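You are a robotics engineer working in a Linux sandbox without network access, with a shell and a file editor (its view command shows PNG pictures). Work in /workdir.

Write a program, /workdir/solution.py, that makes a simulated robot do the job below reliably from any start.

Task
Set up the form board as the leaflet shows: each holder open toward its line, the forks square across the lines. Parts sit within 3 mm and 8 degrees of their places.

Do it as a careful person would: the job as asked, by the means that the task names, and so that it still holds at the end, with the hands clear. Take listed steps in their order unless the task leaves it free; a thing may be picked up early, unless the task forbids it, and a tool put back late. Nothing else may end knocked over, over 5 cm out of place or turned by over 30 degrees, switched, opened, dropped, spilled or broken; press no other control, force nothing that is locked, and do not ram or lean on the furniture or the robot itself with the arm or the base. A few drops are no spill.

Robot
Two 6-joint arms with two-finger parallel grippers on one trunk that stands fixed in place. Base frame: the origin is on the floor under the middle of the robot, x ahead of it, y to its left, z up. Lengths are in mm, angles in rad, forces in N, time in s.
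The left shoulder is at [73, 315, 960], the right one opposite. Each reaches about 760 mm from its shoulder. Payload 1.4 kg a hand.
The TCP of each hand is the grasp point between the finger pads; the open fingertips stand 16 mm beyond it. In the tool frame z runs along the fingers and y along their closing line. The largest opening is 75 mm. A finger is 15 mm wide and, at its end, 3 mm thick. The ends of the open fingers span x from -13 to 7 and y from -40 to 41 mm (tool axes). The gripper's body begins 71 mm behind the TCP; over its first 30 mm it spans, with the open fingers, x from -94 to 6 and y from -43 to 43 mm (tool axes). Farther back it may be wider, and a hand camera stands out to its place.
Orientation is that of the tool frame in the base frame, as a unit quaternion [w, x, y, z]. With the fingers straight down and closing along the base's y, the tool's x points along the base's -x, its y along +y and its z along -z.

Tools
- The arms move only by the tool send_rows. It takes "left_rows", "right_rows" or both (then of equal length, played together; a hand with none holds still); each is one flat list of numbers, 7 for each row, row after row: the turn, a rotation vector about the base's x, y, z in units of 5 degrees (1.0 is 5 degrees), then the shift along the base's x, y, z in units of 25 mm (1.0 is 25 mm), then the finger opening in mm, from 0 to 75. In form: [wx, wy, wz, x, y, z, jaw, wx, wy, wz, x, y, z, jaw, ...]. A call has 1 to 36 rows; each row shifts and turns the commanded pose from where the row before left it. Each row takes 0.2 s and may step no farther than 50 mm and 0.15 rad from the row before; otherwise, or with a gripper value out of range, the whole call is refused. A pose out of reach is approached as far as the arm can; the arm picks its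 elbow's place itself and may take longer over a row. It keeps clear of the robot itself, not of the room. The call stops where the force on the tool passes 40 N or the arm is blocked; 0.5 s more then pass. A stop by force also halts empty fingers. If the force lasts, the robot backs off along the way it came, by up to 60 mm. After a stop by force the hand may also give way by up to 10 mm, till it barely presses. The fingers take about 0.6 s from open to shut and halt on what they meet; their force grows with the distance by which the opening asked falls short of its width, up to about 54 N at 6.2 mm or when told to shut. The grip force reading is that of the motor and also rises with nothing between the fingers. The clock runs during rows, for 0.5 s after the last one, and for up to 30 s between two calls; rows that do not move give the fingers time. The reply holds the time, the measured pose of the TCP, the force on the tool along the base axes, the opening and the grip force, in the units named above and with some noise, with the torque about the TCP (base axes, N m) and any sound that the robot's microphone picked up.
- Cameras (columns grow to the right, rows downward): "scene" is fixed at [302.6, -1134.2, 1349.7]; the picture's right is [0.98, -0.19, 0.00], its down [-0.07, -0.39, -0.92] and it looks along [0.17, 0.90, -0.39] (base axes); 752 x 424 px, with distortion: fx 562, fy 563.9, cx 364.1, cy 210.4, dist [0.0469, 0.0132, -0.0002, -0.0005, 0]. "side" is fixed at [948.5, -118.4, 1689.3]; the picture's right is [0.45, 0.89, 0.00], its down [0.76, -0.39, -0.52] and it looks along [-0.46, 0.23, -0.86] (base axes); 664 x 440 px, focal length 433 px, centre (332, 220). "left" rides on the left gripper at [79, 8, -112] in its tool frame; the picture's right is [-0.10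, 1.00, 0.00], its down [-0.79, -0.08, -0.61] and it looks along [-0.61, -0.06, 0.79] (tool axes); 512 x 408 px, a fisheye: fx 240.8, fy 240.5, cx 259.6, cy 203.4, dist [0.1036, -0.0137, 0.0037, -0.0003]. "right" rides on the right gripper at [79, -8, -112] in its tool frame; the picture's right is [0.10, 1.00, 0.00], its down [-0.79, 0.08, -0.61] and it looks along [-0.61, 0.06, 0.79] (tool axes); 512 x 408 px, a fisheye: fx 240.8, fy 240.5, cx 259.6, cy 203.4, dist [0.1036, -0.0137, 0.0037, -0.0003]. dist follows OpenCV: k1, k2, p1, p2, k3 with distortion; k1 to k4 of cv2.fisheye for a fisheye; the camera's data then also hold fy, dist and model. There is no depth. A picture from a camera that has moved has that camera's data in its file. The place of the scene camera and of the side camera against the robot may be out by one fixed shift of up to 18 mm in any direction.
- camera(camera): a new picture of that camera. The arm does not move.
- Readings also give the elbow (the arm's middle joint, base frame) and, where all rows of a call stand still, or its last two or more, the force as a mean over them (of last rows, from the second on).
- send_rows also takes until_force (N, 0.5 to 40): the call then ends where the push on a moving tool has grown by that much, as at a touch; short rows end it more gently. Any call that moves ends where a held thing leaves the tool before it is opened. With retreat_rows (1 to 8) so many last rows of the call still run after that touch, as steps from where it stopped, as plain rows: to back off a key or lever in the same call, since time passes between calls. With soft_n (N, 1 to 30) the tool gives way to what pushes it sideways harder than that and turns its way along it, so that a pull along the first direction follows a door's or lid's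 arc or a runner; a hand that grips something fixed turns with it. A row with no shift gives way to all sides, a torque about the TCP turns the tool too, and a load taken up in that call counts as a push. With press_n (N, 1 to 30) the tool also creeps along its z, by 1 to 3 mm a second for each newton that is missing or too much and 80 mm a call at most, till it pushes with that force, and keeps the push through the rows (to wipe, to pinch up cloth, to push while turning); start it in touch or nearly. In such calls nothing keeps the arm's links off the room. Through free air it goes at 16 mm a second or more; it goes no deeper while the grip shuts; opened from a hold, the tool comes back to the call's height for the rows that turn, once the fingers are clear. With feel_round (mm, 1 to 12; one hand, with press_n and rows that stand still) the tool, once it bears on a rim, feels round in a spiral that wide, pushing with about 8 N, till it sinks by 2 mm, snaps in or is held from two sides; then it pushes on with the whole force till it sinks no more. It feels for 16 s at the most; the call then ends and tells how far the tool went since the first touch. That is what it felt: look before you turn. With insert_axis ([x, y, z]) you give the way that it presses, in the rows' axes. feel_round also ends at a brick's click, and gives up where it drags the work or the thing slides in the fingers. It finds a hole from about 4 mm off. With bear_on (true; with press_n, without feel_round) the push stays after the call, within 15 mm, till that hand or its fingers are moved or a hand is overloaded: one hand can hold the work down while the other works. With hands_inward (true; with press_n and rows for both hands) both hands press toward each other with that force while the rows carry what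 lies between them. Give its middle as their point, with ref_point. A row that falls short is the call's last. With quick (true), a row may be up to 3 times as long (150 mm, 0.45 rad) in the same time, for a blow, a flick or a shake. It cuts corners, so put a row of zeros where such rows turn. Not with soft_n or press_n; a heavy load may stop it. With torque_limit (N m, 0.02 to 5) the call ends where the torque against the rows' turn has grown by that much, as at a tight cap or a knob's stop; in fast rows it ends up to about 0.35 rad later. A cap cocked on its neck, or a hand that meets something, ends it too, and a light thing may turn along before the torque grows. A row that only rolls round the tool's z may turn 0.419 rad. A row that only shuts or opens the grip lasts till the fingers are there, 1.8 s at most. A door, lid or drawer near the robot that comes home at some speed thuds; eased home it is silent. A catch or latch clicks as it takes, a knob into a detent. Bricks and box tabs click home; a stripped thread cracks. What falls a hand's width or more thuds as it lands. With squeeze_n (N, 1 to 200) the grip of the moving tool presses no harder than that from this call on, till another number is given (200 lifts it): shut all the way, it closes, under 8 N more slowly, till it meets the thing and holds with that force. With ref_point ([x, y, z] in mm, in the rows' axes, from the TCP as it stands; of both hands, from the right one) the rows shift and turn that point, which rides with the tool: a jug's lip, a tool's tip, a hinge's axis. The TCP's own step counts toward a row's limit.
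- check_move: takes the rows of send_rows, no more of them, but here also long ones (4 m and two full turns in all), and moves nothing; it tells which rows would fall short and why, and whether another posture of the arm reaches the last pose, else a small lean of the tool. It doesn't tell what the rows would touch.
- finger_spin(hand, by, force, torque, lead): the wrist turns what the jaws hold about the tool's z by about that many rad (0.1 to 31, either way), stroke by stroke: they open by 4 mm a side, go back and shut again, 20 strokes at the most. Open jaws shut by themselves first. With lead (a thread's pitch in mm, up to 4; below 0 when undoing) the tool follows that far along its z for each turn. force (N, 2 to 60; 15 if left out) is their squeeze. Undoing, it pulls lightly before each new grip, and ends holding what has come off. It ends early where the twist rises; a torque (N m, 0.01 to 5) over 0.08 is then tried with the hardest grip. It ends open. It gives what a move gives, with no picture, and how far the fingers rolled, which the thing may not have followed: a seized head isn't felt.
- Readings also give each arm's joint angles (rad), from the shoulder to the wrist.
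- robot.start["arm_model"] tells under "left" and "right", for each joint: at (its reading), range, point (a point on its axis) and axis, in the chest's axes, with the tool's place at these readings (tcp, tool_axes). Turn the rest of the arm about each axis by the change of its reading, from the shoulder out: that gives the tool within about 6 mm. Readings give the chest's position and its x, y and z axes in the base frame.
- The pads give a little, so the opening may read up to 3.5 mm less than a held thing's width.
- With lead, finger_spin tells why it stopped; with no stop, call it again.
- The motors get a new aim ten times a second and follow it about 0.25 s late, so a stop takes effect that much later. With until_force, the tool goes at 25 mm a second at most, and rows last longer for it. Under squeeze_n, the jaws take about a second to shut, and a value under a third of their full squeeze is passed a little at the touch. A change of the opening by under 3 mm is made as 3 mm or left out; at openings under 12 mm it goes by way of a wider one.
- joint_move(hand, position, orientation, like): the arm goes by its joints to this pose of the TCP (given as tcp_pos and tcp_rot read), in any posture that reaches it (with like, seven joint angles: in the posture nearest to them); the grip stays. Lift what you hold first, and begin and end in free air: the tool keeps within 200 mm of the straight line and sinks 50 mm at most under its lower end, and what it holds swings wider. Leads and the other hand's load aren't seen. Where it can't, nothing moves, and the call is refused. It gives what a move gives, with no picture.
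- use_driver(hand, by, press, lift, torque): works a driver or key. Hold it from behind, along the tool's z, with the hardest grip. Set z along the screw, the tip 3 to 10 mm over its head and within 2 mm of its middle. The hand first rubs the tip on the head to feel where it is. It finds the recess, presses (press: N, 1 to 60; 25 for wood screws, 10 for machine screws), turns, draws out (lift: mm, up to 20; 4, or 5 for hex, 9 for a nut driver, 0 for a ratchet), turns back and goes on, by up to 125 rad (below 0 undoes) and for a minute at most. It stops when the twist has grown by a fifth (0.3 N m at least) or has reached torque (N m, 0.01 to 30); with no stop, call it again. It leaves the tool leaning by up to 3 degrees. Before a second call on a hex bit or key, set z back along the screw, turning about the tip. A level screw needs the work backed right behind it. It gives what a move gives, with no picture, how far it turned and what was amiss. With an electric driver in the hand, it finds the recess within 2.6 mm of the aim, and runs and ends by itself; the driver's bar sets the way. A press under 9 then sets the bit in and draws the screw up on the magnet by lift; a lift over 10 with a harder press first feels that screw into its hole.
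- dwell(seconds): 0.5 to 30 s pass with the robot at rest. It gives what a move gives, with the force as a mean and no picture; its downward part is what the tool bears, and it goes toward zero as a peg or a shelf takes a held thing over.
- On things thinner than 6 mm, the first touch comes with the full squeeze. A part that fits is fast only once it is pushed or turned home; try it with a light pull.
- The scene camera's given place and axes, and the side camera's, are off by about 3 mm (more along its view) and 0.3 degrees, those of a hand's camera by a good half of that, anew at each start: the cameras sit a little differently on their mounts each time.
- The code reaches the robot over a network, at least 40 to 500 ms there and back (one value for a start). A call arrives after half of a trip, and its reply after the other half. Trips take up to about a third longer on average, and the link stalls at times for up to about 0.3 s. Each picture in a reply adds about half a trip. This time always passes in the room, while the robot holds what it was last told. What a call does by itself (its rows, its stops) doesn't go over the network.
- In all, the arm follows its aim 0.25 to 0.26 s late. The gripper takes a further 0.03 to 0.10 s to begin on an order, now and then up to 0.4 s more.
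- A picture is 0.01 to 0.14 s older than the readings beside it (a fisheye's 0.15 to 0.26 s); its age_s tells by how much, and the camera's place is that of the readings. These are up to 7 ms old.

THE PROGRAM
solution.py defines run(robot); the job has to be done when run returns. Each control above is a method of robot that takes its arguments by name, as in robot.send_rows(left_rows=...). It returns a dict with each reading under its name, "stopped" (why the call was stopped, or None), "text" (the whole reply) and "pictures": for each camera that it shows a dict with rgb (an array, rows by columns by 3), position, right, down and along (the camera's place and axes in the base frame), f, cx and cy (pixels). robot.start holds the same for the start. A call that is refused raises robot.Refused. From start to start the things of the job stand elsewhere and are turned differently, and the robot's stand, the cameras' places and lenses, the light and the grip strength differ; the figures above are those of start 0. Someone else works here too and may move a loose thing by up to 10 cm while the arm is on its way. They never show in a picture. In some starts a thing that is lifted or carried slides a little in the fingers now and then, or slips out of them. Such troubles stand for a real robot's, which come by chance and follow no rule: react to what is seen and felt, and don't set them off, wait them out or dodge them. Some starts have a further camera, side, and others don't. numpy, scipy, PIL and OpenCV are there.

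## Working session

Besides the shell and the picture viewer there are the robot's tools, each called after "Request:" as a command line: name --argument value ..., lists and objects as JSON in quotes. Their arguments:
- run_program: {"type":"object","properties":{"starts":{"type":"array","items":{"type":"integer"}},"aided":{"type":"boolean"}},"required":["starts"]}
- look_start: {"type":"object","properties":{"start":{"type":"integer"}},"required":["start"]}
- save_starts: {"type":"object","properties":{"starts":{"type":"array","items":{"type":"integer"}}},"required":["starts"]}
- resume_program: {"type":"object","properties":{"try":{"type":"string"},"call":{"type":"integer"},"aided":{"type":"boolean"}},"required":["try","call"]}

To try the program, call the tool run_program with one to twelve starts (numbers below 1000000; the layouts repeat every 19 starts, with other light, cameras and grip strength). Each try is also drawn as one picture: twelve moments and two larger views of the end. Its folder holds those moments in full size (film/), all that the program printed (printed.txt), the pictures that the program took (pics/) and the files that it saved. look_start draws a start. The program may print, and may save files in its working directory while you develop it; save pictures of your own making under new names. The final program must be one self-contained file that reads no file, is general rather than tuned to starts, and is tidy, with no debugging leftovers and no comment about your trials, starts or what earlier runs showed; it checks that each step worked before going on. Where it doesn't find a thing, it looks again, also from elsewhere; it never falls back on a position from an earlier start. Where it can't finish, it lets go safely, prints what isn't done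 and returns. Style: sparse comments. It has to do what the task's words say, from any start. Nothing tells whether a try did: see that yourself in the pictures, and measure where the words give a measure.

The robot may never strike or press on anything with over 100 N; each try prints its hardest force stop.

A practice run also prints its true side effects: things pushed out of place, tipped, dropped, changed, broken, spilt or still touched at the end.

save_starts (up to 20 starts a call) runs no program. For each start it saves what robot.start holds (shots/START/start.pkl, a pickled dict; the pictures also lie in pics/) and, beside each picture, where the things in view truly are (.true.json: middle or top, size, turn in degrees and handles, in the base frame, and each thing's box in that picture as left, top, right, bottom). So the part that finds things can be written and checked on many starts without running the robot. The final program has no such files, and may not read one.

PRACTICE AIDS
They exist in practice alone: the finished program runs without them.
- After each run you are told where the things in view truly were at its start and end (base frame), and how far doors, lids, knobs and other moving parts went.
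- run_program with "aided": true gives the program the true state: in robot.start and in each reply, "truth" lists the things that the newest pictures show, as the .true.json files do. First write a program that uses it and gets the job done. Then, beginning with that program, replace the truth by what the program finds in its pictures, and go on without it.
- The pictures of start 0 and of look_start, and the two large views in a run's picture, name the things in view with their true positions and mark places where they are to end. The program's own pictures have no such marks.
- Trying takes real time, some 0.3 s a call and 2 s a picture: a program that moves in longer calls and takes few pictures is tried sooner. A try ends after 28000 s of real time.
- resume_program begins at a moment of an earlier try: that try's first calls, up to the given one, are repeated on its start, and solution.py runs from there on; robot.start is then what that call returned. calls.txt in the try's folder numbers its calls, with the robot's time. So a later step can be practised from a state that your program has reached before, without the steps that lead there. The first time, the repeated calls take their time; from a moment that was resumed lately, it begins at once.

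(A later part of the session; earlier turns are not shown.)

```bash
cd /workdir && cat src/25_parts.py src/30_view.py
```

```text
# ---------------------------------------------------------------- the parts (origin on the board's top, z up)

def sphere_points(n):
    z = 1 - (np.arange(n) + 0.5) * 2 / n
    a = np.arange(n) * PI * (3 - 5 ** 0.5)
    return np.c_[np.sqrt(1 - z * z) * np.cos(a), np.sqrt(1 - z * z) * np.sin(a), z]


SIGHTS = sphere_points(240)
Outline = collections.namedtuple("Outline", "points along rim")
Templates = collections.namedtuple("Templates", "spots areas tags points along weights")
TAGS = ("body", "steel", "bore")


class Model:
    def __init__(self, kind, solids, centre, symmetry, detail, boost=1.0, pins=((0, 0),), step=2.0):
        """detail is the weight of the metal and the bore in a match, boost makes up for a part that shows poorly."""
        self.kind, self.solids, self.symmetry, self.detail, self.boost = kind, solids, symmetry, detail, boost
        self.centre = np.array([0, 0, centre], float)
        self.pins = np.array([(x, y, 0.0) for x, y in pins])
        corners = np.vstack([s.vertices for s in solids])
        self.middle = (corners.min(0) + corners.max(0)) / 2
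        self.radius = norm(corners - self.middle).max()
        self.hull = corners[ConvexHull(corners).vertices]
        found = []
        for s in solids:
            others = [o for o in solids if o is not s]
            for a, b, n1, n2 in s.edges:
                n = int(np.ceil(norm(b - a) / step))
                for P in a + np.outer((np.arange(n) + 0.5) / n, b - a):
                    sharp = n1 @ n2 < 0.75
                    probes = P + 0.3 * np.array([n1 - 0.5 * n2, n2 - 0.5 * n1])
                    seam = others and distance(others, probes).min() < 0 < distance(others, P[None] + 0.3 * (n1 + n2))
                    buried = others and distance(others, P[None] + 0.3 * (n1 + n2)) < 0
                    if not seam and not buried:
                        found.append((*P, *unit(b - a), *n1, *n2, sharp, norm(b - a) / n))
        self.edge_table = np.array(found)

    def points(self):
        return surface_points(self.solids, 3.0)

    def few_points(self):
        return surface_points(self.solids, 0.22 * self.radius + 1)

    def templates(self):
        """For each line of sight, points spread over what is seen of the part and along its edges."""
        def spread(count, among):
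            return np.linspace(0, among, count, endpoint=False).astype(int)

        grid = np.moveaxis(np.mgrid[-1:1:61j, -1:1:61j], 0, -1).reshape(-1, 2) * self.radius
        cell, rows = (self.radius / 30) ** 2, []
        grid = grid[norm(grid) < self.radius]
        grid = grid[np.argsort(np.rint(grid[:, 0] / 4) * 1e3 + grid[:, 1], kind="stable")]
        tag_of = np.array([TAGS.index(s.tag) for s in self.solids])
        for sight in SIGHTS:
            origins = self.middle + 100 * sight + grid @ align(UP, sight)[:, :2].T
            hits = np.array([s.hit(origins, -sight) for s in self.solids])
            far, tags = hits.min(0), tag_of[hits.argmin(0)]
            spots, areas = [], []
            for count, k in ((70, tags == 0), (30, tags > 0)):
                k = np.flatnonzero(k & np.isfinite(far))
                areas += [len(k) * cell / count] * count
                spots += list(k[spread(count, len(k))]) if len(k) else [spots[0] if spots else far.argmin()] * count
            edge = self.outline(self.middle + 250 * sight)
            length = np.cumsum(norm(np.cross(edge.along, sight)))
            k = np.searchsorted(length, (np.arange(110) + 0.5) / 110 * length[-1])
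            along = edge.along[k] / norm(np.cross(edge.along[k], sight))[:, None] * length[-1] / 110
            rows.append((origins[spots] - far[spots, None] * sight, areas, tags[spots], edge.points[k], along, edge.rim[k]))
        spots, areas, tags, points, along, rim = (np.array(x, np.float32) for x in zip(*rows))
        areas *= np.where(tags > 0, self.detail, 1)
        steel = distance([s for s in self.solids if s.tag == "body"], points) > 0.5
        weights = ((0.7 + 0.3 * rim) * np.where(steel, min(self.detail, 1), 1)).astype(np.float32)
        along /= (norm(along) * rim * weights).sum(1).mean()
        return Templates(spots, areas / areas.sum(1).mean(), tags.astype(np.int32), points, along, weights)

    def lookalikes(self):
        """Turns of the part that leave it looking much the same."""
        turns = Rotation.create_group("O").as_matrix() if self.symmetry else np.array([np.eye(3), np.diag([1.0, -1, -1])])
        return pose(turns, self.centre - turns @ self.centre)

    def apart(self, A, B):
        """How far poses differ: in mm at the centre, and in rad beyond the part's symmetry."""
        turns = [angle(A[..., :3, 2], B[..., :3, 2])]
        if self.symmetry:
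            a = angle(A[..., :3, 0], B[..., :3, 0])
            turns.append(a if self.symmetry == 1 else np.minimum(a, PI - a))
        return norm(carry(A, self.centre) - carry(B, self.centre)), np.max(turns, axis=0)

    def outline(self, eye):
        """The edge points seen from eye, their directions, lengths and whether they lie on the rim."""
        E = self.edge_table
        front1, front2 = (((eye - E[:, :3]) * E[:, k:k + 3]).sum(1) > 0 for k in (6, 9))
        rim = front1 != front2
        keep = rim | (front1 & (E[:, 12] > 0))
        E, rim = E[keep], rim[keep]
        to = E[:, :3] + 0.05 * (E[:, 6:9] + E[:, 9:12]) - eye
        seen = depth(self.solids, eye, unit(to)) > norm(to) - 0.5
        return Outline(E[seen, :3], E[seen, 3:6] * E[seen, 13:], rim[seen])


def pin(x=0):
    return lathe([(2.7, -PIN_LENGTH), (3.7, 1 - PIN_LENGTH), (3.7, 0.3)], (x, 0), "steel", 12)


HOLDER = Model("holder", [box(-22.8, 22.8, -17.8, 17.8, 0.3, 9.2), box(-22.8, -16.1, -17.8, 17.8, 9.2, 29.6),
                          box(-16.1, 22.8, 12.9, 17.8, 9.2, 23.6), box(-16.1, 22.8, -17.8, -12.9, 9.2, 23.6),
                          pin(-14), pin(14)], 12, 1, 1.5, pins=((-14, 0), (14, 0)))
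NEST = Model("nest", [lathe([(12, 0), (12, 29.7)]), pin(), lathe([(3.6, 29.6), (3.6, 29.8)], tag="bore", sides=12)], 14, 0, 2.0)
POST = Model("post", [lathe([(10, 0), (10, 4.4)]), lathe([(6.5, 4.4), (6.5, 54.3)]),
                      lathe([(9.6, 54.3), (9.6, 57.2)]), pin()], 28, 0, 1.5)
FORK = Model("fork", [box(-13.2, 13.2, -6.8, 6.8, 0, 12), pin()]
             + [rod((s * x0, 0, z0), (s * x1, 0, z1), 2.4, "steel", 10) for s in (1, -1)
                for x0, z0, x1, z1 in ((8.6, 12, 8.6, 46), (8.6, 46, 12.5, 60.5))], 8, 2, 0.5, 1.5)
MODELS = {"red": HOLDER, "blue": HOLDER, "yellow": HOLDER, "green": HOLDER, "white": NEST, "orange": POST, "black": FORK}
PLACES = ([(colour, place_pose(p)) for colour, p in HOLDER_PLACES.items()] + [("white", place_pose(p)) for p in NEST_PLACES]
          + [("orange", place_pose(p)) for p in POST_PLACES] + [("black", place_pose(p)) for p in FORK_PLACES])
STOCK = collections.Counter(colour for colour, _ in PLACES)

# ---------------------------------------------------------------- pictures

def sample(image, uv):
    uv = np.asarray(uv, np.float32)
    flat = uv.reshape(-1, 2)
    if not len(flat):
        return np.zeros(uv.shape[:-1] + image.shape[2:], image.dtype)
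    grid = np.resize(flat, (-(-len(flat) // 1024), 1024, 2))
    out = cv2.remap(image, grid, None, cv2.INTER_LINEAR, borderMode=cv2.BORDER_REPLICATE)
    return out.reshape((-1,) + image.shape[2:])[:len(flat)].reshape(uv.shape[:-1] + image.shape[2:])


def peak(score, steps):
    """Place and height of each row's maximum, between the samples."""
    k = np.clip(score.argmax(1), 1, len(steps) - 2)
    rows = np.arange(len(score))
    a, b, c = score[rows, k - 1], score[rows, k], score[rows, k + 1]
    between = np.clip(0.5 * (a - c) / np.minimum(a - 2 * b + c, -1e-9), -1, 1)
    inner = (b >= a) & (b >= c)
    return steps[k] + between * (steps[1] - steps[0]), np.where(inner, b, -np.inf), k


FAR = 5000
NUDGE = 1e-4
NUDGES = [twist(d * NUDGE) for d in np.eye(6)]
Fix = collections.namedtuple("Fix", "T covariance at A b marks share expected")


class Lens:
    def __init__(self, picture):
        self.focal = np.array([picture["f"], picture.get("fy", picture["f"])])
        self.centre = np.array([picture["cx"], picture["cy"]])
        self.k = np.asarray(picture["dist"], float)
        self.size = np.array(picture["rgb"].shape[1::-1])
        self.grid = self.rays(np.stack(np.meshgrid(*map(np.arange, self.size)), -1))

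    def stretch(self, t):
        t2 = t * t
        return 1 + t2 * (self.k[0] + t2 * (self.k[1] + t2 * (self.k[2] + t2 * self.k[3])))

    def project(self, X):
        r = np.hypot(X[..., 0], X[..., 1]) + 1e-9
        t = np.minimum(np.arctan2(r, X[..., 2]), 1.6)
        return X[..., :2] * (t * self.stretch(t) / r)[..., None] * self.focal + self.centre

    def rays(self, uv):
        xy = (np.asarray(uv, float) - self.centre) / self.focal
        t = d = norm(xy) + 1e-12
        for _ in range(8):
            t = d / self.stretch(t)
        return np.concatenate([xy * (np.sin(t) / d)[..., None], np.cos(t)[..., None]], -1)

    def hand_depth(self, mount, jaw):
        coarse = hand_depth(mount[:3, 3], self.grid[::2, ::2] @ mount[:3, :3].T, jaw)
        return cv2.erode(self.full(np.minimum(coarse, FAR).astype(np.uint16)), np.ones((5, 5)))

    def full(self, half):
        return np.repeat(np.repeat(half, 2, 0), 2, 1)[:self.size[1], :self.size[0]]

    def inside(self, uv, border=3):
        return (((uv >= border) & (uv <= self.size - 1 - border)).all(-1)
                & (norm((uv - self.centre) / self.focal) < 1.16 - border / self.focal[0]))


class View:
    """A hand picture. T is the camera's pose, mount its pose in the tool frame."""

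    def __init__(self, picture, lens, mount, T, jaw):
        self.raw, self.lens, self.mount, self.T, self.jaw = picture["rgb"], lens, mount, T, jaw
        self.hand = lens.hand_depth(mount, jaw)
        rgb = self.rgb
        self.ink = np.log(rgb.min(2) + 8)
        self.white = np.percentile(rgb.mean(2), 97)
        self.spots = self.dark_spots(rgb.mean(2))

    @property
    def rgb(self):
        return cv2.GaussianBlur(self.raw.astype(np.float32), (0, 0), 0.6)

    @property
    def tool(self):
        return self.T @ inv(self.mount)

    def project(self, P, T=None):
        return self.lens.project(carry(inv(self.T if T is None else T), P))

    def rays(self, uv):
        return self.lens.rays(uv) @ self.T[:3, :3].T

    def doubt(self, point):
        """Covariance of the turn about a point, and of its shift, that the doubt in the camera's pose makes."""
        R = self.T[:3, :3]
        J = np.block([[R, np.zeros((3, 3))], [np.cross(R.T, point - self.T[:3, 3]).T, R]])
        return J @ self.covariance @ J.T

    def hand_at(self, uv):
        at = np.clip(np.rint(uv).astype(int), 0, self.lens.size - 1)
        return self.hand[at[..., 1], at[..., 0]]

    def unhidden(self, P, things=(), T=None):
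        """Which points are in the picture and hidden neither by the hand nor by the things."""
        T = self.T if T is None else T
        uv, offset = self.project(P, T), P - T[:3, 3]
        reach, rays = norm(offset), unit(offset)
        seen = self.lens.inside(uv) & (self.hand_at(uv) > reach)
        for model, at in things:
            to = carry(at, model.middle) - T[:3, 3]
            near = seen & (norm(np.cross(rays, to)) < model.radius + 1)
            if near.any():
                seen[near] = depth(model.solids, carry(inv(at), T[:3, 3]), rays[near] @ at[:3, :3]) > reach[near] - 1
        return seen

    @staticmethod
    def dark_spots(gray):
        """Middles of the round dark spots on a light ground."""
        ground = cv2.morphologyEx(gray, cv2.MORPH_CLOSE, cv2.getStructuringElement(cv2.MORPH_ELLIPSE, (27, 27)))
        dark = (ground - gray) / (ground + 1) * (ground > 0.45 * np.percentile(ground, 90))
        labels, _ = ndimage.label(dark > 0.45)
        spots = [(-99.0, -99.0)]
        for i, where in enumerate(ndimage.find_objects(labels)):
            m = labels[where] == i + 1
            if 3 <= m.sum() <= 400 and max(m.shape) < 3 * min(m.shape) and m.mean() > 0.5:
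                y, x = ndimage.center_of_mass(m * (dark[where] - 0.4))
                spots.append((x + where[1].start, y + where[0].start))
        return np.array(spots)

    def match_marks(self, T, reach, things):
        """Pairs board marks with the picture: points, image normals, targets along them, and spreads."""
        holes = HOLE_MARKS[self.unhidden(HOLE_MARKS, things, T)]
        holes = holes[(T[2, 3] - holes[:, 2]) / norm(holes - T[:3, 3]) ** 2 > 1 / 900]
        gap, k = cKDTree(self.spots).query(self.project(holes, T))
        expected = 2 * len(holes)
        holes, spots = holes[gap < reach + 0.5], self.spots[k[gap < reach + 0.5]]
        found = [(holes, np.tile(n, (len(holes), 1)), spots @ n, 0.2 + 45 / norm(holes - T[:3, 3]), np.ones(len(holes)))
                 for n in np.eye(2)]

        seen = self.unhidden(LINE_POINTS, things, T)
        P, along, width = LINE_POINTS[seen], LINE_ALONG[seen], LINE_WIDTH[seen]
        uv = self.project(P, T)
        tangent = unit(self.project(P + along, T) - uv)
        n = tangent[:, ::-1] * (1, -1)
        wide = width * np.abs(((self.project(P + np.cross(along, UP), T) - uv) * n).sum(1))
        steps = np.arange(-reach - 0.5, reach + 0.6, 0.5)

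        def profile(aside):
            at = uv[:, None] + (steps + aside[:, None])[..., None] * n[:, None]
            return np.mean([sample(self.ink, at + s * tangent[:, None]) for s in (-1.5, 0, 1.5)], 0)

        core = np.maximum(wide / 2 - 1, 0.3)
        a, b = profile(-wide / 2 - 2), profile(wide / 2 + 2)
        ridge = (a + b - profile(-core) - profile(core)) / 2
        offset, height, k = peak(ridge - 0.6 * np.abs(a - b), steps)
        paper = np.minimum(a, b)[np.arange(len(k)), k] > np.log(0.45 * self.white)
        good = paper & (height > 0.04 + 0.07 * np.minimum(wide, 3)) & (wide > 0.25) & (wide < 16)
        plain = 0.25 * ((wide > 1.2) & (wide < 16))
        found.append((P[good], n[good], ((uv * n).sum(1) + offset)[good], np.where(width[good] > 1, 0.45, 0.7), plain[good]))
        return [np.concatenate(x) for x in zip(*found)], expected + plain.sum()

    def register(self, start, covariance, things=(), T=None, widest=None):
        """Fits the camera's pose to the board's marks, given its expected pose and the covariance of that."""
        T = start if T is None else T
        prior = np.linalg.inv(covariance)
        spread = np.sqrt(np.trace(covariance[:3, :3]) + np.trace(covariance[3:, 3:]) / 200 ** 2) * self.lens.focal[0]
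        widest = widest or np.clip(2.5 * spread, 3, 10)
        for reach in [r for r in (10, 7, 4.5, 3) if r <= widest] + [2, 2]:
            (P, n, target, sigma, worth), expected = self.match_marks(T, reach, things)
            for _ in range(4):
                uv = self.project(P, T)
                miss = target - (uv * n).sum(1)
                J = np.stack([((self.project(P, T @ d) - uv) * n).sum(1) / NUDGE for d in NUDGES], 1)
                w = 1 / sigma / (1 + (miss / (0.3 * reach)) ** 2)
                A, b, at = J * w[:, None], miss * w, T
                T = T @ twist(np.linalg.solve(A.T @ A + prior, A.T @ b - prior @ untwist(inv(start) @ T)))
        marks = float(worth @ np.exp(-(miss / 1.2) ** 2))
        reduced = np.linalg.qr(np.vstack([np.c_[A, b], np.zeros((7, 7))]), mode="r")[:6]
        return Fix(T, np.linalg.inv(A.T @ A + prior), at, reduced[:, :6], reduced[:, 6], marks, marks / max(expected, 1), expected)

    def board_white(self):
        P = np.stack(np.meshgrid(np.arange(-140, 141, 7), np.arange(-230, 231, 7), [0.0]), -1).reshape(-1, 3)
        seen = sample(self.rgb, self.project(P[self.unhidden(P)]))
        return np.median(seen[seen.sum(1) >= np.median(seen.sum(1))], 0) if len(seen) > 40 else np.full(3, self.white)

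    def board_guesses(self, T, count=8):
        """Camera poses that lay the board's holes on the dark spots; only T's height and tilt need be near."""
        votes = []
        yaws = rot(UP * rad(np.arange(-30, 31, 3.0))[:, None])
        holes = HOLE_MARKS @ np.swapaxes(yaws, 1, 2)
        for ax, ay in itertools.product(rad(np.arange(-8, 9, 2.0)), repeat=2):
            R = rot((ax, ay, 0)) @ T[:3, :3]
            rays = self.lens.rays(self.spots[1:]) @ R.T
            rays = rays[rays[:, 2] < -0.4]
            centres = (rays * T[2, 3] / -rays[:, 2:])[None, :, None, :2] - holes[:, None, :, :2]
            for yaw, found in zip(yaws, centres):
                cell = np.clip(found.reshape(-1, 2) / 6 + 100, 0, 199).astype(int)
                grid = np.bincount(cell @ (200, 1), minlength=200 ** 2).reshape(200, 200).astype(np.float32)
                grid = cv2.GaussianBlur(grid[1:-1, 1:-1], (3, 3), 1.0)
                best = (np.array(np.unravel_index(grid.argmax(), grid.shape)) - 98.5) * 6
                votes.append((grid.max(), inv(pose(yaw, (*best, 0))) @ pose(R, (0, 0, T[2, 3]))))
        return [v[1] for v in sorted(votes, key=lambda v: -v[0])[:count]]
```

```bash
cd /workdir && cat src/40_arm.py src/45_ground.py
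```

```text
# ---------------------------------------------------------------- an arm and its calibration

BOARD_GUESS = np.array([460.0, -30, 760])
# joint offsets, sag per N m, play against the last way, play with the load, wind-up, root pose, camera mount
CALIBRATION_MEAN = np.r_[np.zeros(6), np.array([0, 0.6, 0.7, 4.5, 4, 0, -2.6, -0.3, -0.3, -0.7, -0.7, -0.7,
                                                0, 0, 0, 1.7, 1.7, 1.7]) * 1e-3, [-0.08] * 6, np.zeros(12)]
CALIBRATION_SPREAD = np.r_[np.array([15, 15, 15, 45, 45, 45, 0.01, 0.3, 0.5, 2, 2, 2] + [0.6] * 12) * 1e-3, [0.03] * 6,
                           0.008, 0.015, 0.3, 200, 200, 15, [0.003] * 3, [1.7] * 3]
POSE_NOISE = np.array([1.5e-3] * 3 + [0.3] * 3)
PLAY = 0.005
# per joint: how far the aim leads the joint by friction, by friction per N m, per N m of load and always
LEAD_MEAN = np.array([[4.2, 3.5, 3.5, 6.0, 8.5, 7.3], [0, 1.05, 0.9, 1, 1, 0], [0, -0.3, 0, 0, 0, 0], [0] * 6]).T * 1e-3
LEAD_SPREAD = np.array([1.5, 0.25, 0.4, 2]) * 1e-3
LINK_BLEND = np.array([np.maximum(1 - np.abs(np.arange(6) - t), 0) for t in np.r_[1:3.1:0.2, 3.5, 4]])
HAND_BALLS = np.array([(0, 0, -20), (-60, 0, -80), (-15, 0, -80), (-44, 0, -125), (70, 0, -120.0)])


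class Stopped(Exception):
    pass


class Arm:
    def __init__(self, robot, name):
        self.robot, self.name, self.side = robot, name, SIDE[name]
        self.root_in_base = np.asarray(robot.start["chest position"], float).round() + (60, 300 * self.side, 0)
        self.x, self.covariance = CALIBRATION_MEAN.copy(), np.diag(CALIBRATION_SPREAD ** 2)
        self.root_guess = shift(self.root_in_base - BOARD_GUESS)
        self.fixes, self.whites, self.way, self.q = [], [], np.zeros(6), None
        self.leads, self.lead_covariance = LEAD_MEAN.copy(), np.tile(np.diag(LEAD_SPREAD ** 2), (6, 1, 1))
        self.read(robot.start)
        self.aim, self.jaw = self.q.copy(), min(self.width, 75.0)
        self.sent = forward(self.side, self.q)[0]
        picture = self.picture(robot.start)
        self.lens = Lens(picture)
        self.given_mount = inv(self.sent) @ self.given_camera(picture)
        self.open_view = cv2.erode(self.lens.hand_depth(self.given_mount, 75), np.ones((25, 25))) > 1e3

    def picture(self, reply=None):
        if reply is None or self.name not in reply["pictures"]:
            reply = self.robot.camera(camera=self.name)
        return reply["pictures"][self.name]

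    def given_camera(self, picture):
        R = Rotation.from_matrix(np.array([picture[k] for k in ("right", "down", "along")]).T).as_matrix()
        return pose(R, picture["position"] - self.root_in_base)

    def read(self, reply):
        q = np.delete(np.asarray(reply[self.name + "_joint angles"], float), 2)
        if self.q is not None:
            self.way = np.clip(self.way + 2 * (q - self.q) / PLAY, -1, 1)
        self.q, self.width = q, reply[self.name + "_gripper_width"]
        self.force = np.asarray(reply[self.name + "_contact_force"], float)
        self.reply = reply

    # ---- where the hand truly is

    def joint_error(self, x, torque, way=0, lag=0):
        return (x[..., :6] + x[..., 6:12] * torque + x[..., 12:18] * way + x[..., 18:24] * np.tanh(torque / 0.05)
                + x[..., 24:30] * lag)

    def root(self, x):
        return self.root_guess @ twist(x[..., 30:36])

    def mount(self, x):
        return self.given_mount @ twist(x[..., 36:42])

    def tool_at(self, x, q, torque, way, lag):
        return self.root(x) @ forward(self.side, q + self.joint_error(x, torque, way, lag))[0]

    @property
    def state(self):
        return self.q, gravity_torque(self.side, self.q), self.way.copy(), self.aim - self.q

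    @property
    def tool(self):
        return self.tool_at(self.x, *self.state)

    def links(self, q):
        """Tool poses and points along the arm, in the board's frame, for joint readings q."""
        tool, joints, axes = forward(self.side, q + self.joint_error(self.x, gravity_torque(self.side, q)))
        wrist_motor = joints[..., 4:5, :] + 50 * self.side * axes[..., 4:5, :]
        points = np.concatenate([LINK_BLEND @ joints, wrist_motor], -2)
        return self.root(self.x) @ tool, carry(self.root(self.x), points)

    def bulk(self, q):
        """Middles of balls of about 50 mm radius that cover the arm and its hand."""
        tool, points = self.links(q)
        return np.concatenate([points, carry(tool, HAND_BALLS)], -2)

    def solve(self, T, rough=False):
        """The joint readings at which the tool truly is at T."""
        q = inverse(self.side, inv(self.root(self.x)) @ T) - self.x[:6]
        return q if rough else q + self.x[:6] - self.joint_error(self.x, gravity_torque(self.side, q))

    def cameras(self, states):
        """Camera poses for the states, under the calibration and under each of its nudges."""
        x = (self.x + np.vstack([np.zeros(len(self.x)), np.diag(CALIBRATION_SPREAD * NUDGE)]))[:, None]
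        return self.tool_at(x, *map(np.array, zip(*states))) @ self.mount(x)

    def expected_camera(self, state):
        cameras = self.cameras([state])[:, 0]
        J = untwist(inv(cameras[0]) @ cameras[1:]).T / NUDGE / CALIBRATION_SPREAD
        return cameras[0], J @ self.covariance @ J.T + np.diag((1.5 * POSE_NOISE) ** 2)

    def adopt(self, other):
        """Takes the board's place from the other arm as a first guess."""
        self.root_guess = other.root(other.x) @ shift(self.root_in_base - other.root_in_base)

    def calibrate(self, rounds=2):
        states, fixes = zip(*self.fixes)
        noise = np.ones((len(fixes), 1, 1)) * POSE_NOISE
        noise[-1] *= 0.5
        A, b, at = (np.array([getattr(f, k) for f in fixes]) for k in ("A", "b", "at"))
        whiten = np.linalg.inv(np.linalg.cholesky(np.eye(6) + A * noise ** 2 @ np.swapaxes(A, 1, 2)))
        for k in range(rounds):
            miss = (whiten @ (A @ untwist(inv(at) @ self.cameras(states))[..., None] - b[..., None]))[..., 0]
            w = 1 / np.sqrt(1 + (miss[0] ** 2).sum(-1, keepdims=True) / 20) if k else 1.0
            J, r = ((miss[1:] - miss[0]) * w).reshape(len(self.x), -1).T / NUDGE, (miss[0] * w).ravel()
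            covariance = np.linalg.inv(J.T @ J + np.eye(len(self.x)))
            pull = J.T @ r + (self.x - CALIBRATION_MEAN) / CALIBRATION_SPREAD
            self.x = self.x - covariance @ pull * CALIBRATION_SPREAD
        self.covariance = covariance * np.outer(CALIBRATION_SPREAD, CALIBRATION_SPREAD)

    def look(self, things=(), held=None, reply=None):
        """Takes a picture, places it by the board's marks and improves the calibration with it."""
        state = self.state
        T, covariance = self.expected_camera(state)
        view = View(self.picture(reply), self.lens, self.mount(self.x), T, self.width)
        things = list(things) + ([(held[0], view.tool @ held[1])] if held else [])
        unsure = np.sqrt(np.trace(covariance[:3, :3])) > 0.015
        fix = view.register(T, covariance, things)
        if fix.share < 0.6 and (unsure or fix.expected > 20):
            others = [view.register(T, covariance * 9, things, guess, 7) for guess in view.board_guesses(T)]
            fix = max([fix] + [f for f in others if f.marks > 14 and f.share > 0.55], key=lambda f: f.marks)
        view.placed = fix.share > 0.5 and fix.marks > (30 if unsure else 3)
        view.sure, view.arm, view.state, view.covariance = view.placed or not unsure, self, state, covariance
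        if view.placed:
            view.T, view.covariance = fix.T, fix.covariance
            if fix.marks > 25:
                self.whites.append(view.board_white())
            self.fixes.append((state, fix))
            self.calibrate(6 if unsure else 2)
            view.mount = self.mount(self.x)
        return view

    def replace(self, view, things):
        """Places an earlier picture anew, with the calibration as it is now."""
        view.T, view.covariance = self.expected_camera(view.state)
        fix = view.register(view.T, view.covariance, things)
        if fix.share > 0.5 and fix.marks > 3:
            view.T, view.covariance = fix.T, fix.covariance

    # ---- moving

    def lead_terms(self, q, way):
        torque = gravity_torque(self.side, q)
        return np.stack(np.broadcast_arrays(way, way * np.abs(torque), torque, 1.0), -1)

    def lead(self, q, way):
        return (self.lead_terms(q, way) * self.leads).sum(-1)

    def learn_lead(self, way):
        terms = self.lead_terms(self.q, way)
        for j in np.flatnonzero(way):
            gain = self.lead_covariance[j] @ terms[j] / (terms[j] @ self.lead_covariance[j] @ terms[j] + 0.003 ** 2)
            self.leads[j] += gain * np.clip(self.aim[j] - self.q[j] - terms[j] @ self.leads[j], -0.01, 0.01)
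            self.lead_covariance[j] -= np.outer(gain, terms[j] @ self.lead_covariance[j])

    def send(self, aims, jaw=None, **options):
        """Sends joint aims as rows, one each 0.2 s."""
        self.jaw = self.jaw if jaw is None else float(np.clip(jaw, 0, 75))
        rows = []
        for q, T in zip(aims, forward(self.side, np.asarray(aims))[0]):
            w, d = rotvec(T[:3, :3] @ self.sent[:3, :3].T), T[:3, 3] - self.sent[:3, 3]
            n = int(max(norm(w) / 0.148, norm(d) / 49)) + 1
            rows += [[*(w / n / rad(5)), *(d / n / 25), self.jaw]] * n
            self.sent, self.aim = T, q
        for i in range(0, len(rows), 36):
            reply = self.robot.send_rows(**{self.name + "_rows": np.ravel(rows[i:i + 36]).tolist()}, **options)
            self.read(reply)
            if reply["stopped"]:
                self.aim = self.q.copy()
                self.sent = forward(self.side, self.q)[0]
                raise Stopped(reply["stopped"])

    def follow(self, path, jaw=None, rest=1, free=True, **options):
        """Takes the joints along a path of readings, leading each one by its friction."""
        steps = np.diff(np.vstack([self.q, path]), axis=0)
        middle = self.lead(self.q, 0.0)
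        ways = [np.clip((self.aim - self.q - middle) / (self.lead(self.q, 1.0) - middle), -1, 1)]
        for step in steps:
            ways.append(np.clip(np.where(ways[-1] * step > 0, ways[-1], 0) + step / 0.0015, -1, 1))
        aims = list(path + self.lead(path, np.array(ways[1:])))
        self.send(aims + aims[-1:] * rest, jaw, **options)
        last = steps[-4:].sum(0)
        self.way = np.where(np.abs(last) > PLAY, np.sign(last), self.way)
        if free:
            self.learn_lead(np.where((np.abs(last) > 0.012) & (ways[-1] == np.sign(last)), ways[-1], 0))

    def settle(self, T, point=(0, 0, 0), within=0.8, tries=3):
        """Nudges the joints till a point of the tool is where it would be at pose T."""
        for _ in range(tries):
            miss = carry(self.tool, point) - carry(T, point)
            if norm(miss * (1, 1, 0.6)) < within:
                break
            goal = self.solve(T) - self.joint_error(self.x, 0, self.way) + self.x[:6]
            way = np.sign(goal - self.q) * (np.abs(goal - self.q) > np.array([1.2, 1.2, 1.5, 2.5, 2.5, 6]) * 1e-3)
            still = (self.aim + self.q + self.lead(self.q, 0.0)) / 2
            self.send([np.where(way, goal + self.lead(goal, 0.9 * way), still)] * 2)
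        return norm(carry(self.tool, point) - carry(T, point))

    def grip(self, jaw, rows=4, **options):
        """Moves the fingers alone, with the joints' aims eased so that the hand stays."""
        self.send([(self.aim + self.q + self.lead(self.q, 0.0)) / 2] * rows, jaw, **options)

    def paced(self, path, speed):
        """Resamples a dense joint path into rows that start and end softly; speed in mm/s."""
        tools = forward(self.side, path)[0]
        steps = np.maximum(norm(np.diff(tools[:, :3, 3], axis=0)), 330 * norm(untwist(inv(tools[:-1]) @ tools[1:])[:, :3]))
        s = np.r_[0, np.cumsum(steps + 1e-6)]
        ramp = np.minimum(0.2 * speed, 2.0 * 1.7 ** np.arange(200))
        n = 1
        while True:
            pace = np.minimum(np.minimum(0.2 * speed, 3 * ramp[:n]), ramp[:n][::-1])
            if pace.sum() >= s[-1] or n == len(ramp):
                break
            n += 1
        return np.stack([np.interp(np.cumsum(pace) * s[-1] / pace.sum(), s, q) for q in path.T], 1)

    def travel(self, stops, speed=230, **options):
        """Goes through joint postures."""
        stops = [self.q] + list(stops)
        dense = np.vstack([np.linspace(a, b, 30) for a, b in zip(stops[:-1], stops[1:])])
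        self.follow(self.paced(dense, speed), **options)

    def glide(self, *poses, speed=80, **options):
        """Goes straight through tool poses."""
        poses = [self.links(self.q)[0]] + list(poses)
        dense = self.solve(np.array([blend(a, b, t) for a, b in zip(poses[:-1], poses[1:]) for t in np.linspace(0, 1, 12)]))
        dense = dense[np.isfinite(dense).all(1)]
        self.follow(self.paced(np.vstack([self.q, np.clip(dense, Q_LOW + 0.02, Q_HIGH - 0.02)]), speed), **options)

# ---------------------------------------------------------------- room to move

class Ground:
    """A height map of solids and parts, widened in steps so that it tells how much room a point has."""
    LOW, CELL, SHAPE = np.array([-420.0, -760]), 1.5, np.array([620, 1014])
    STEPS = np.array([0, 1, 2, 3, 5, 8, 12, 17])
    LINK_ROOM = 45.0

    def __init__(self, things, base=None):
        self.height = np.full(self.SHAPE, -200, np.float32) if base is None else base.height.copy()
        down, high = unit((1e-6, 2e-6, -1)), 400.0
        for solids, T in things:
            corners = carry(T, np.vstack([s.vertices for s in solids]))
            (i0, j0), (i1, j1) = self.cell(corners.min(0)), self.cell(corners.max(0)) + 1
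            P = np.full((i1 - i0, j1 - j0, 3), high)
            P[..., :2] = self.LOW + self.CELL * np.moveaxis(np.mgrid[i0:i1, j0:j1], 0, -1)
            top = high - depth(solids, carry(inv(T), P), down @ T[:3, :3])
            self.height[i0:i1, j0:j1] = np.maximum(self.height[i0:i1, j0:j1], top)

    def cell(self, P):
        return np.clip((P[..., :2] - self.LOW) / self.CELL + 0.5, 0, self.SHAPE - 1).astype(np.int32)

    def index(self, P):
        cell = self.cell(P)
        return cell[..., 0] * self.SHAPE[1] + cell[..., 1]

    def widened(self):
        maps = [self.height]
        for r in list(np.diff(self.STEPS)) + [int(self.LINK_ROOM / self.CELL) - self.STEPS[-1]]:
            x, y = np.mgrid[-r:r + 1, -r:r + 1]
            maps.append(cv2.dilate(maps[-1], (np.hypot(x, y) < r + 0.45).astype(np.uint8)))
        return np.stack(maps[:-1], -1).reshape(-1, len(self.STEPS)), maps[-2].ravel(), maps[-1].ravel()

    def top(self, P):
        return self.height.ravel()[self.index(P)]

    def room(self, P):
        """About how far each point is from everything, up to 25 mm."""
        tops, widest, _ = self.widened
        k, z, reach = self.index(P), P[..., 2], self.STEPS * self.CELL
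        room = np.full(z.shape, reach[-1])
        near = z - widest[k] < reach[-1]
        room[near] = np.minimum(z[near, None] - tops[k[near]], reach).max(1)
        return room

    def link_room(self, P):
        return P[..., 2] - self.widened[2][self.index(P)] - self.LINK_ROOM + 10

    def in_sight(self, P, rays):
        """Whether the ways from the points along the rays are open."""
        ways = [P + rays * d for d in (10, 20, 32, 48, 70, 100, 140, 190)]
        return np.all([W[..., 2] > self.top(W) for W in ways], axis=0)
```

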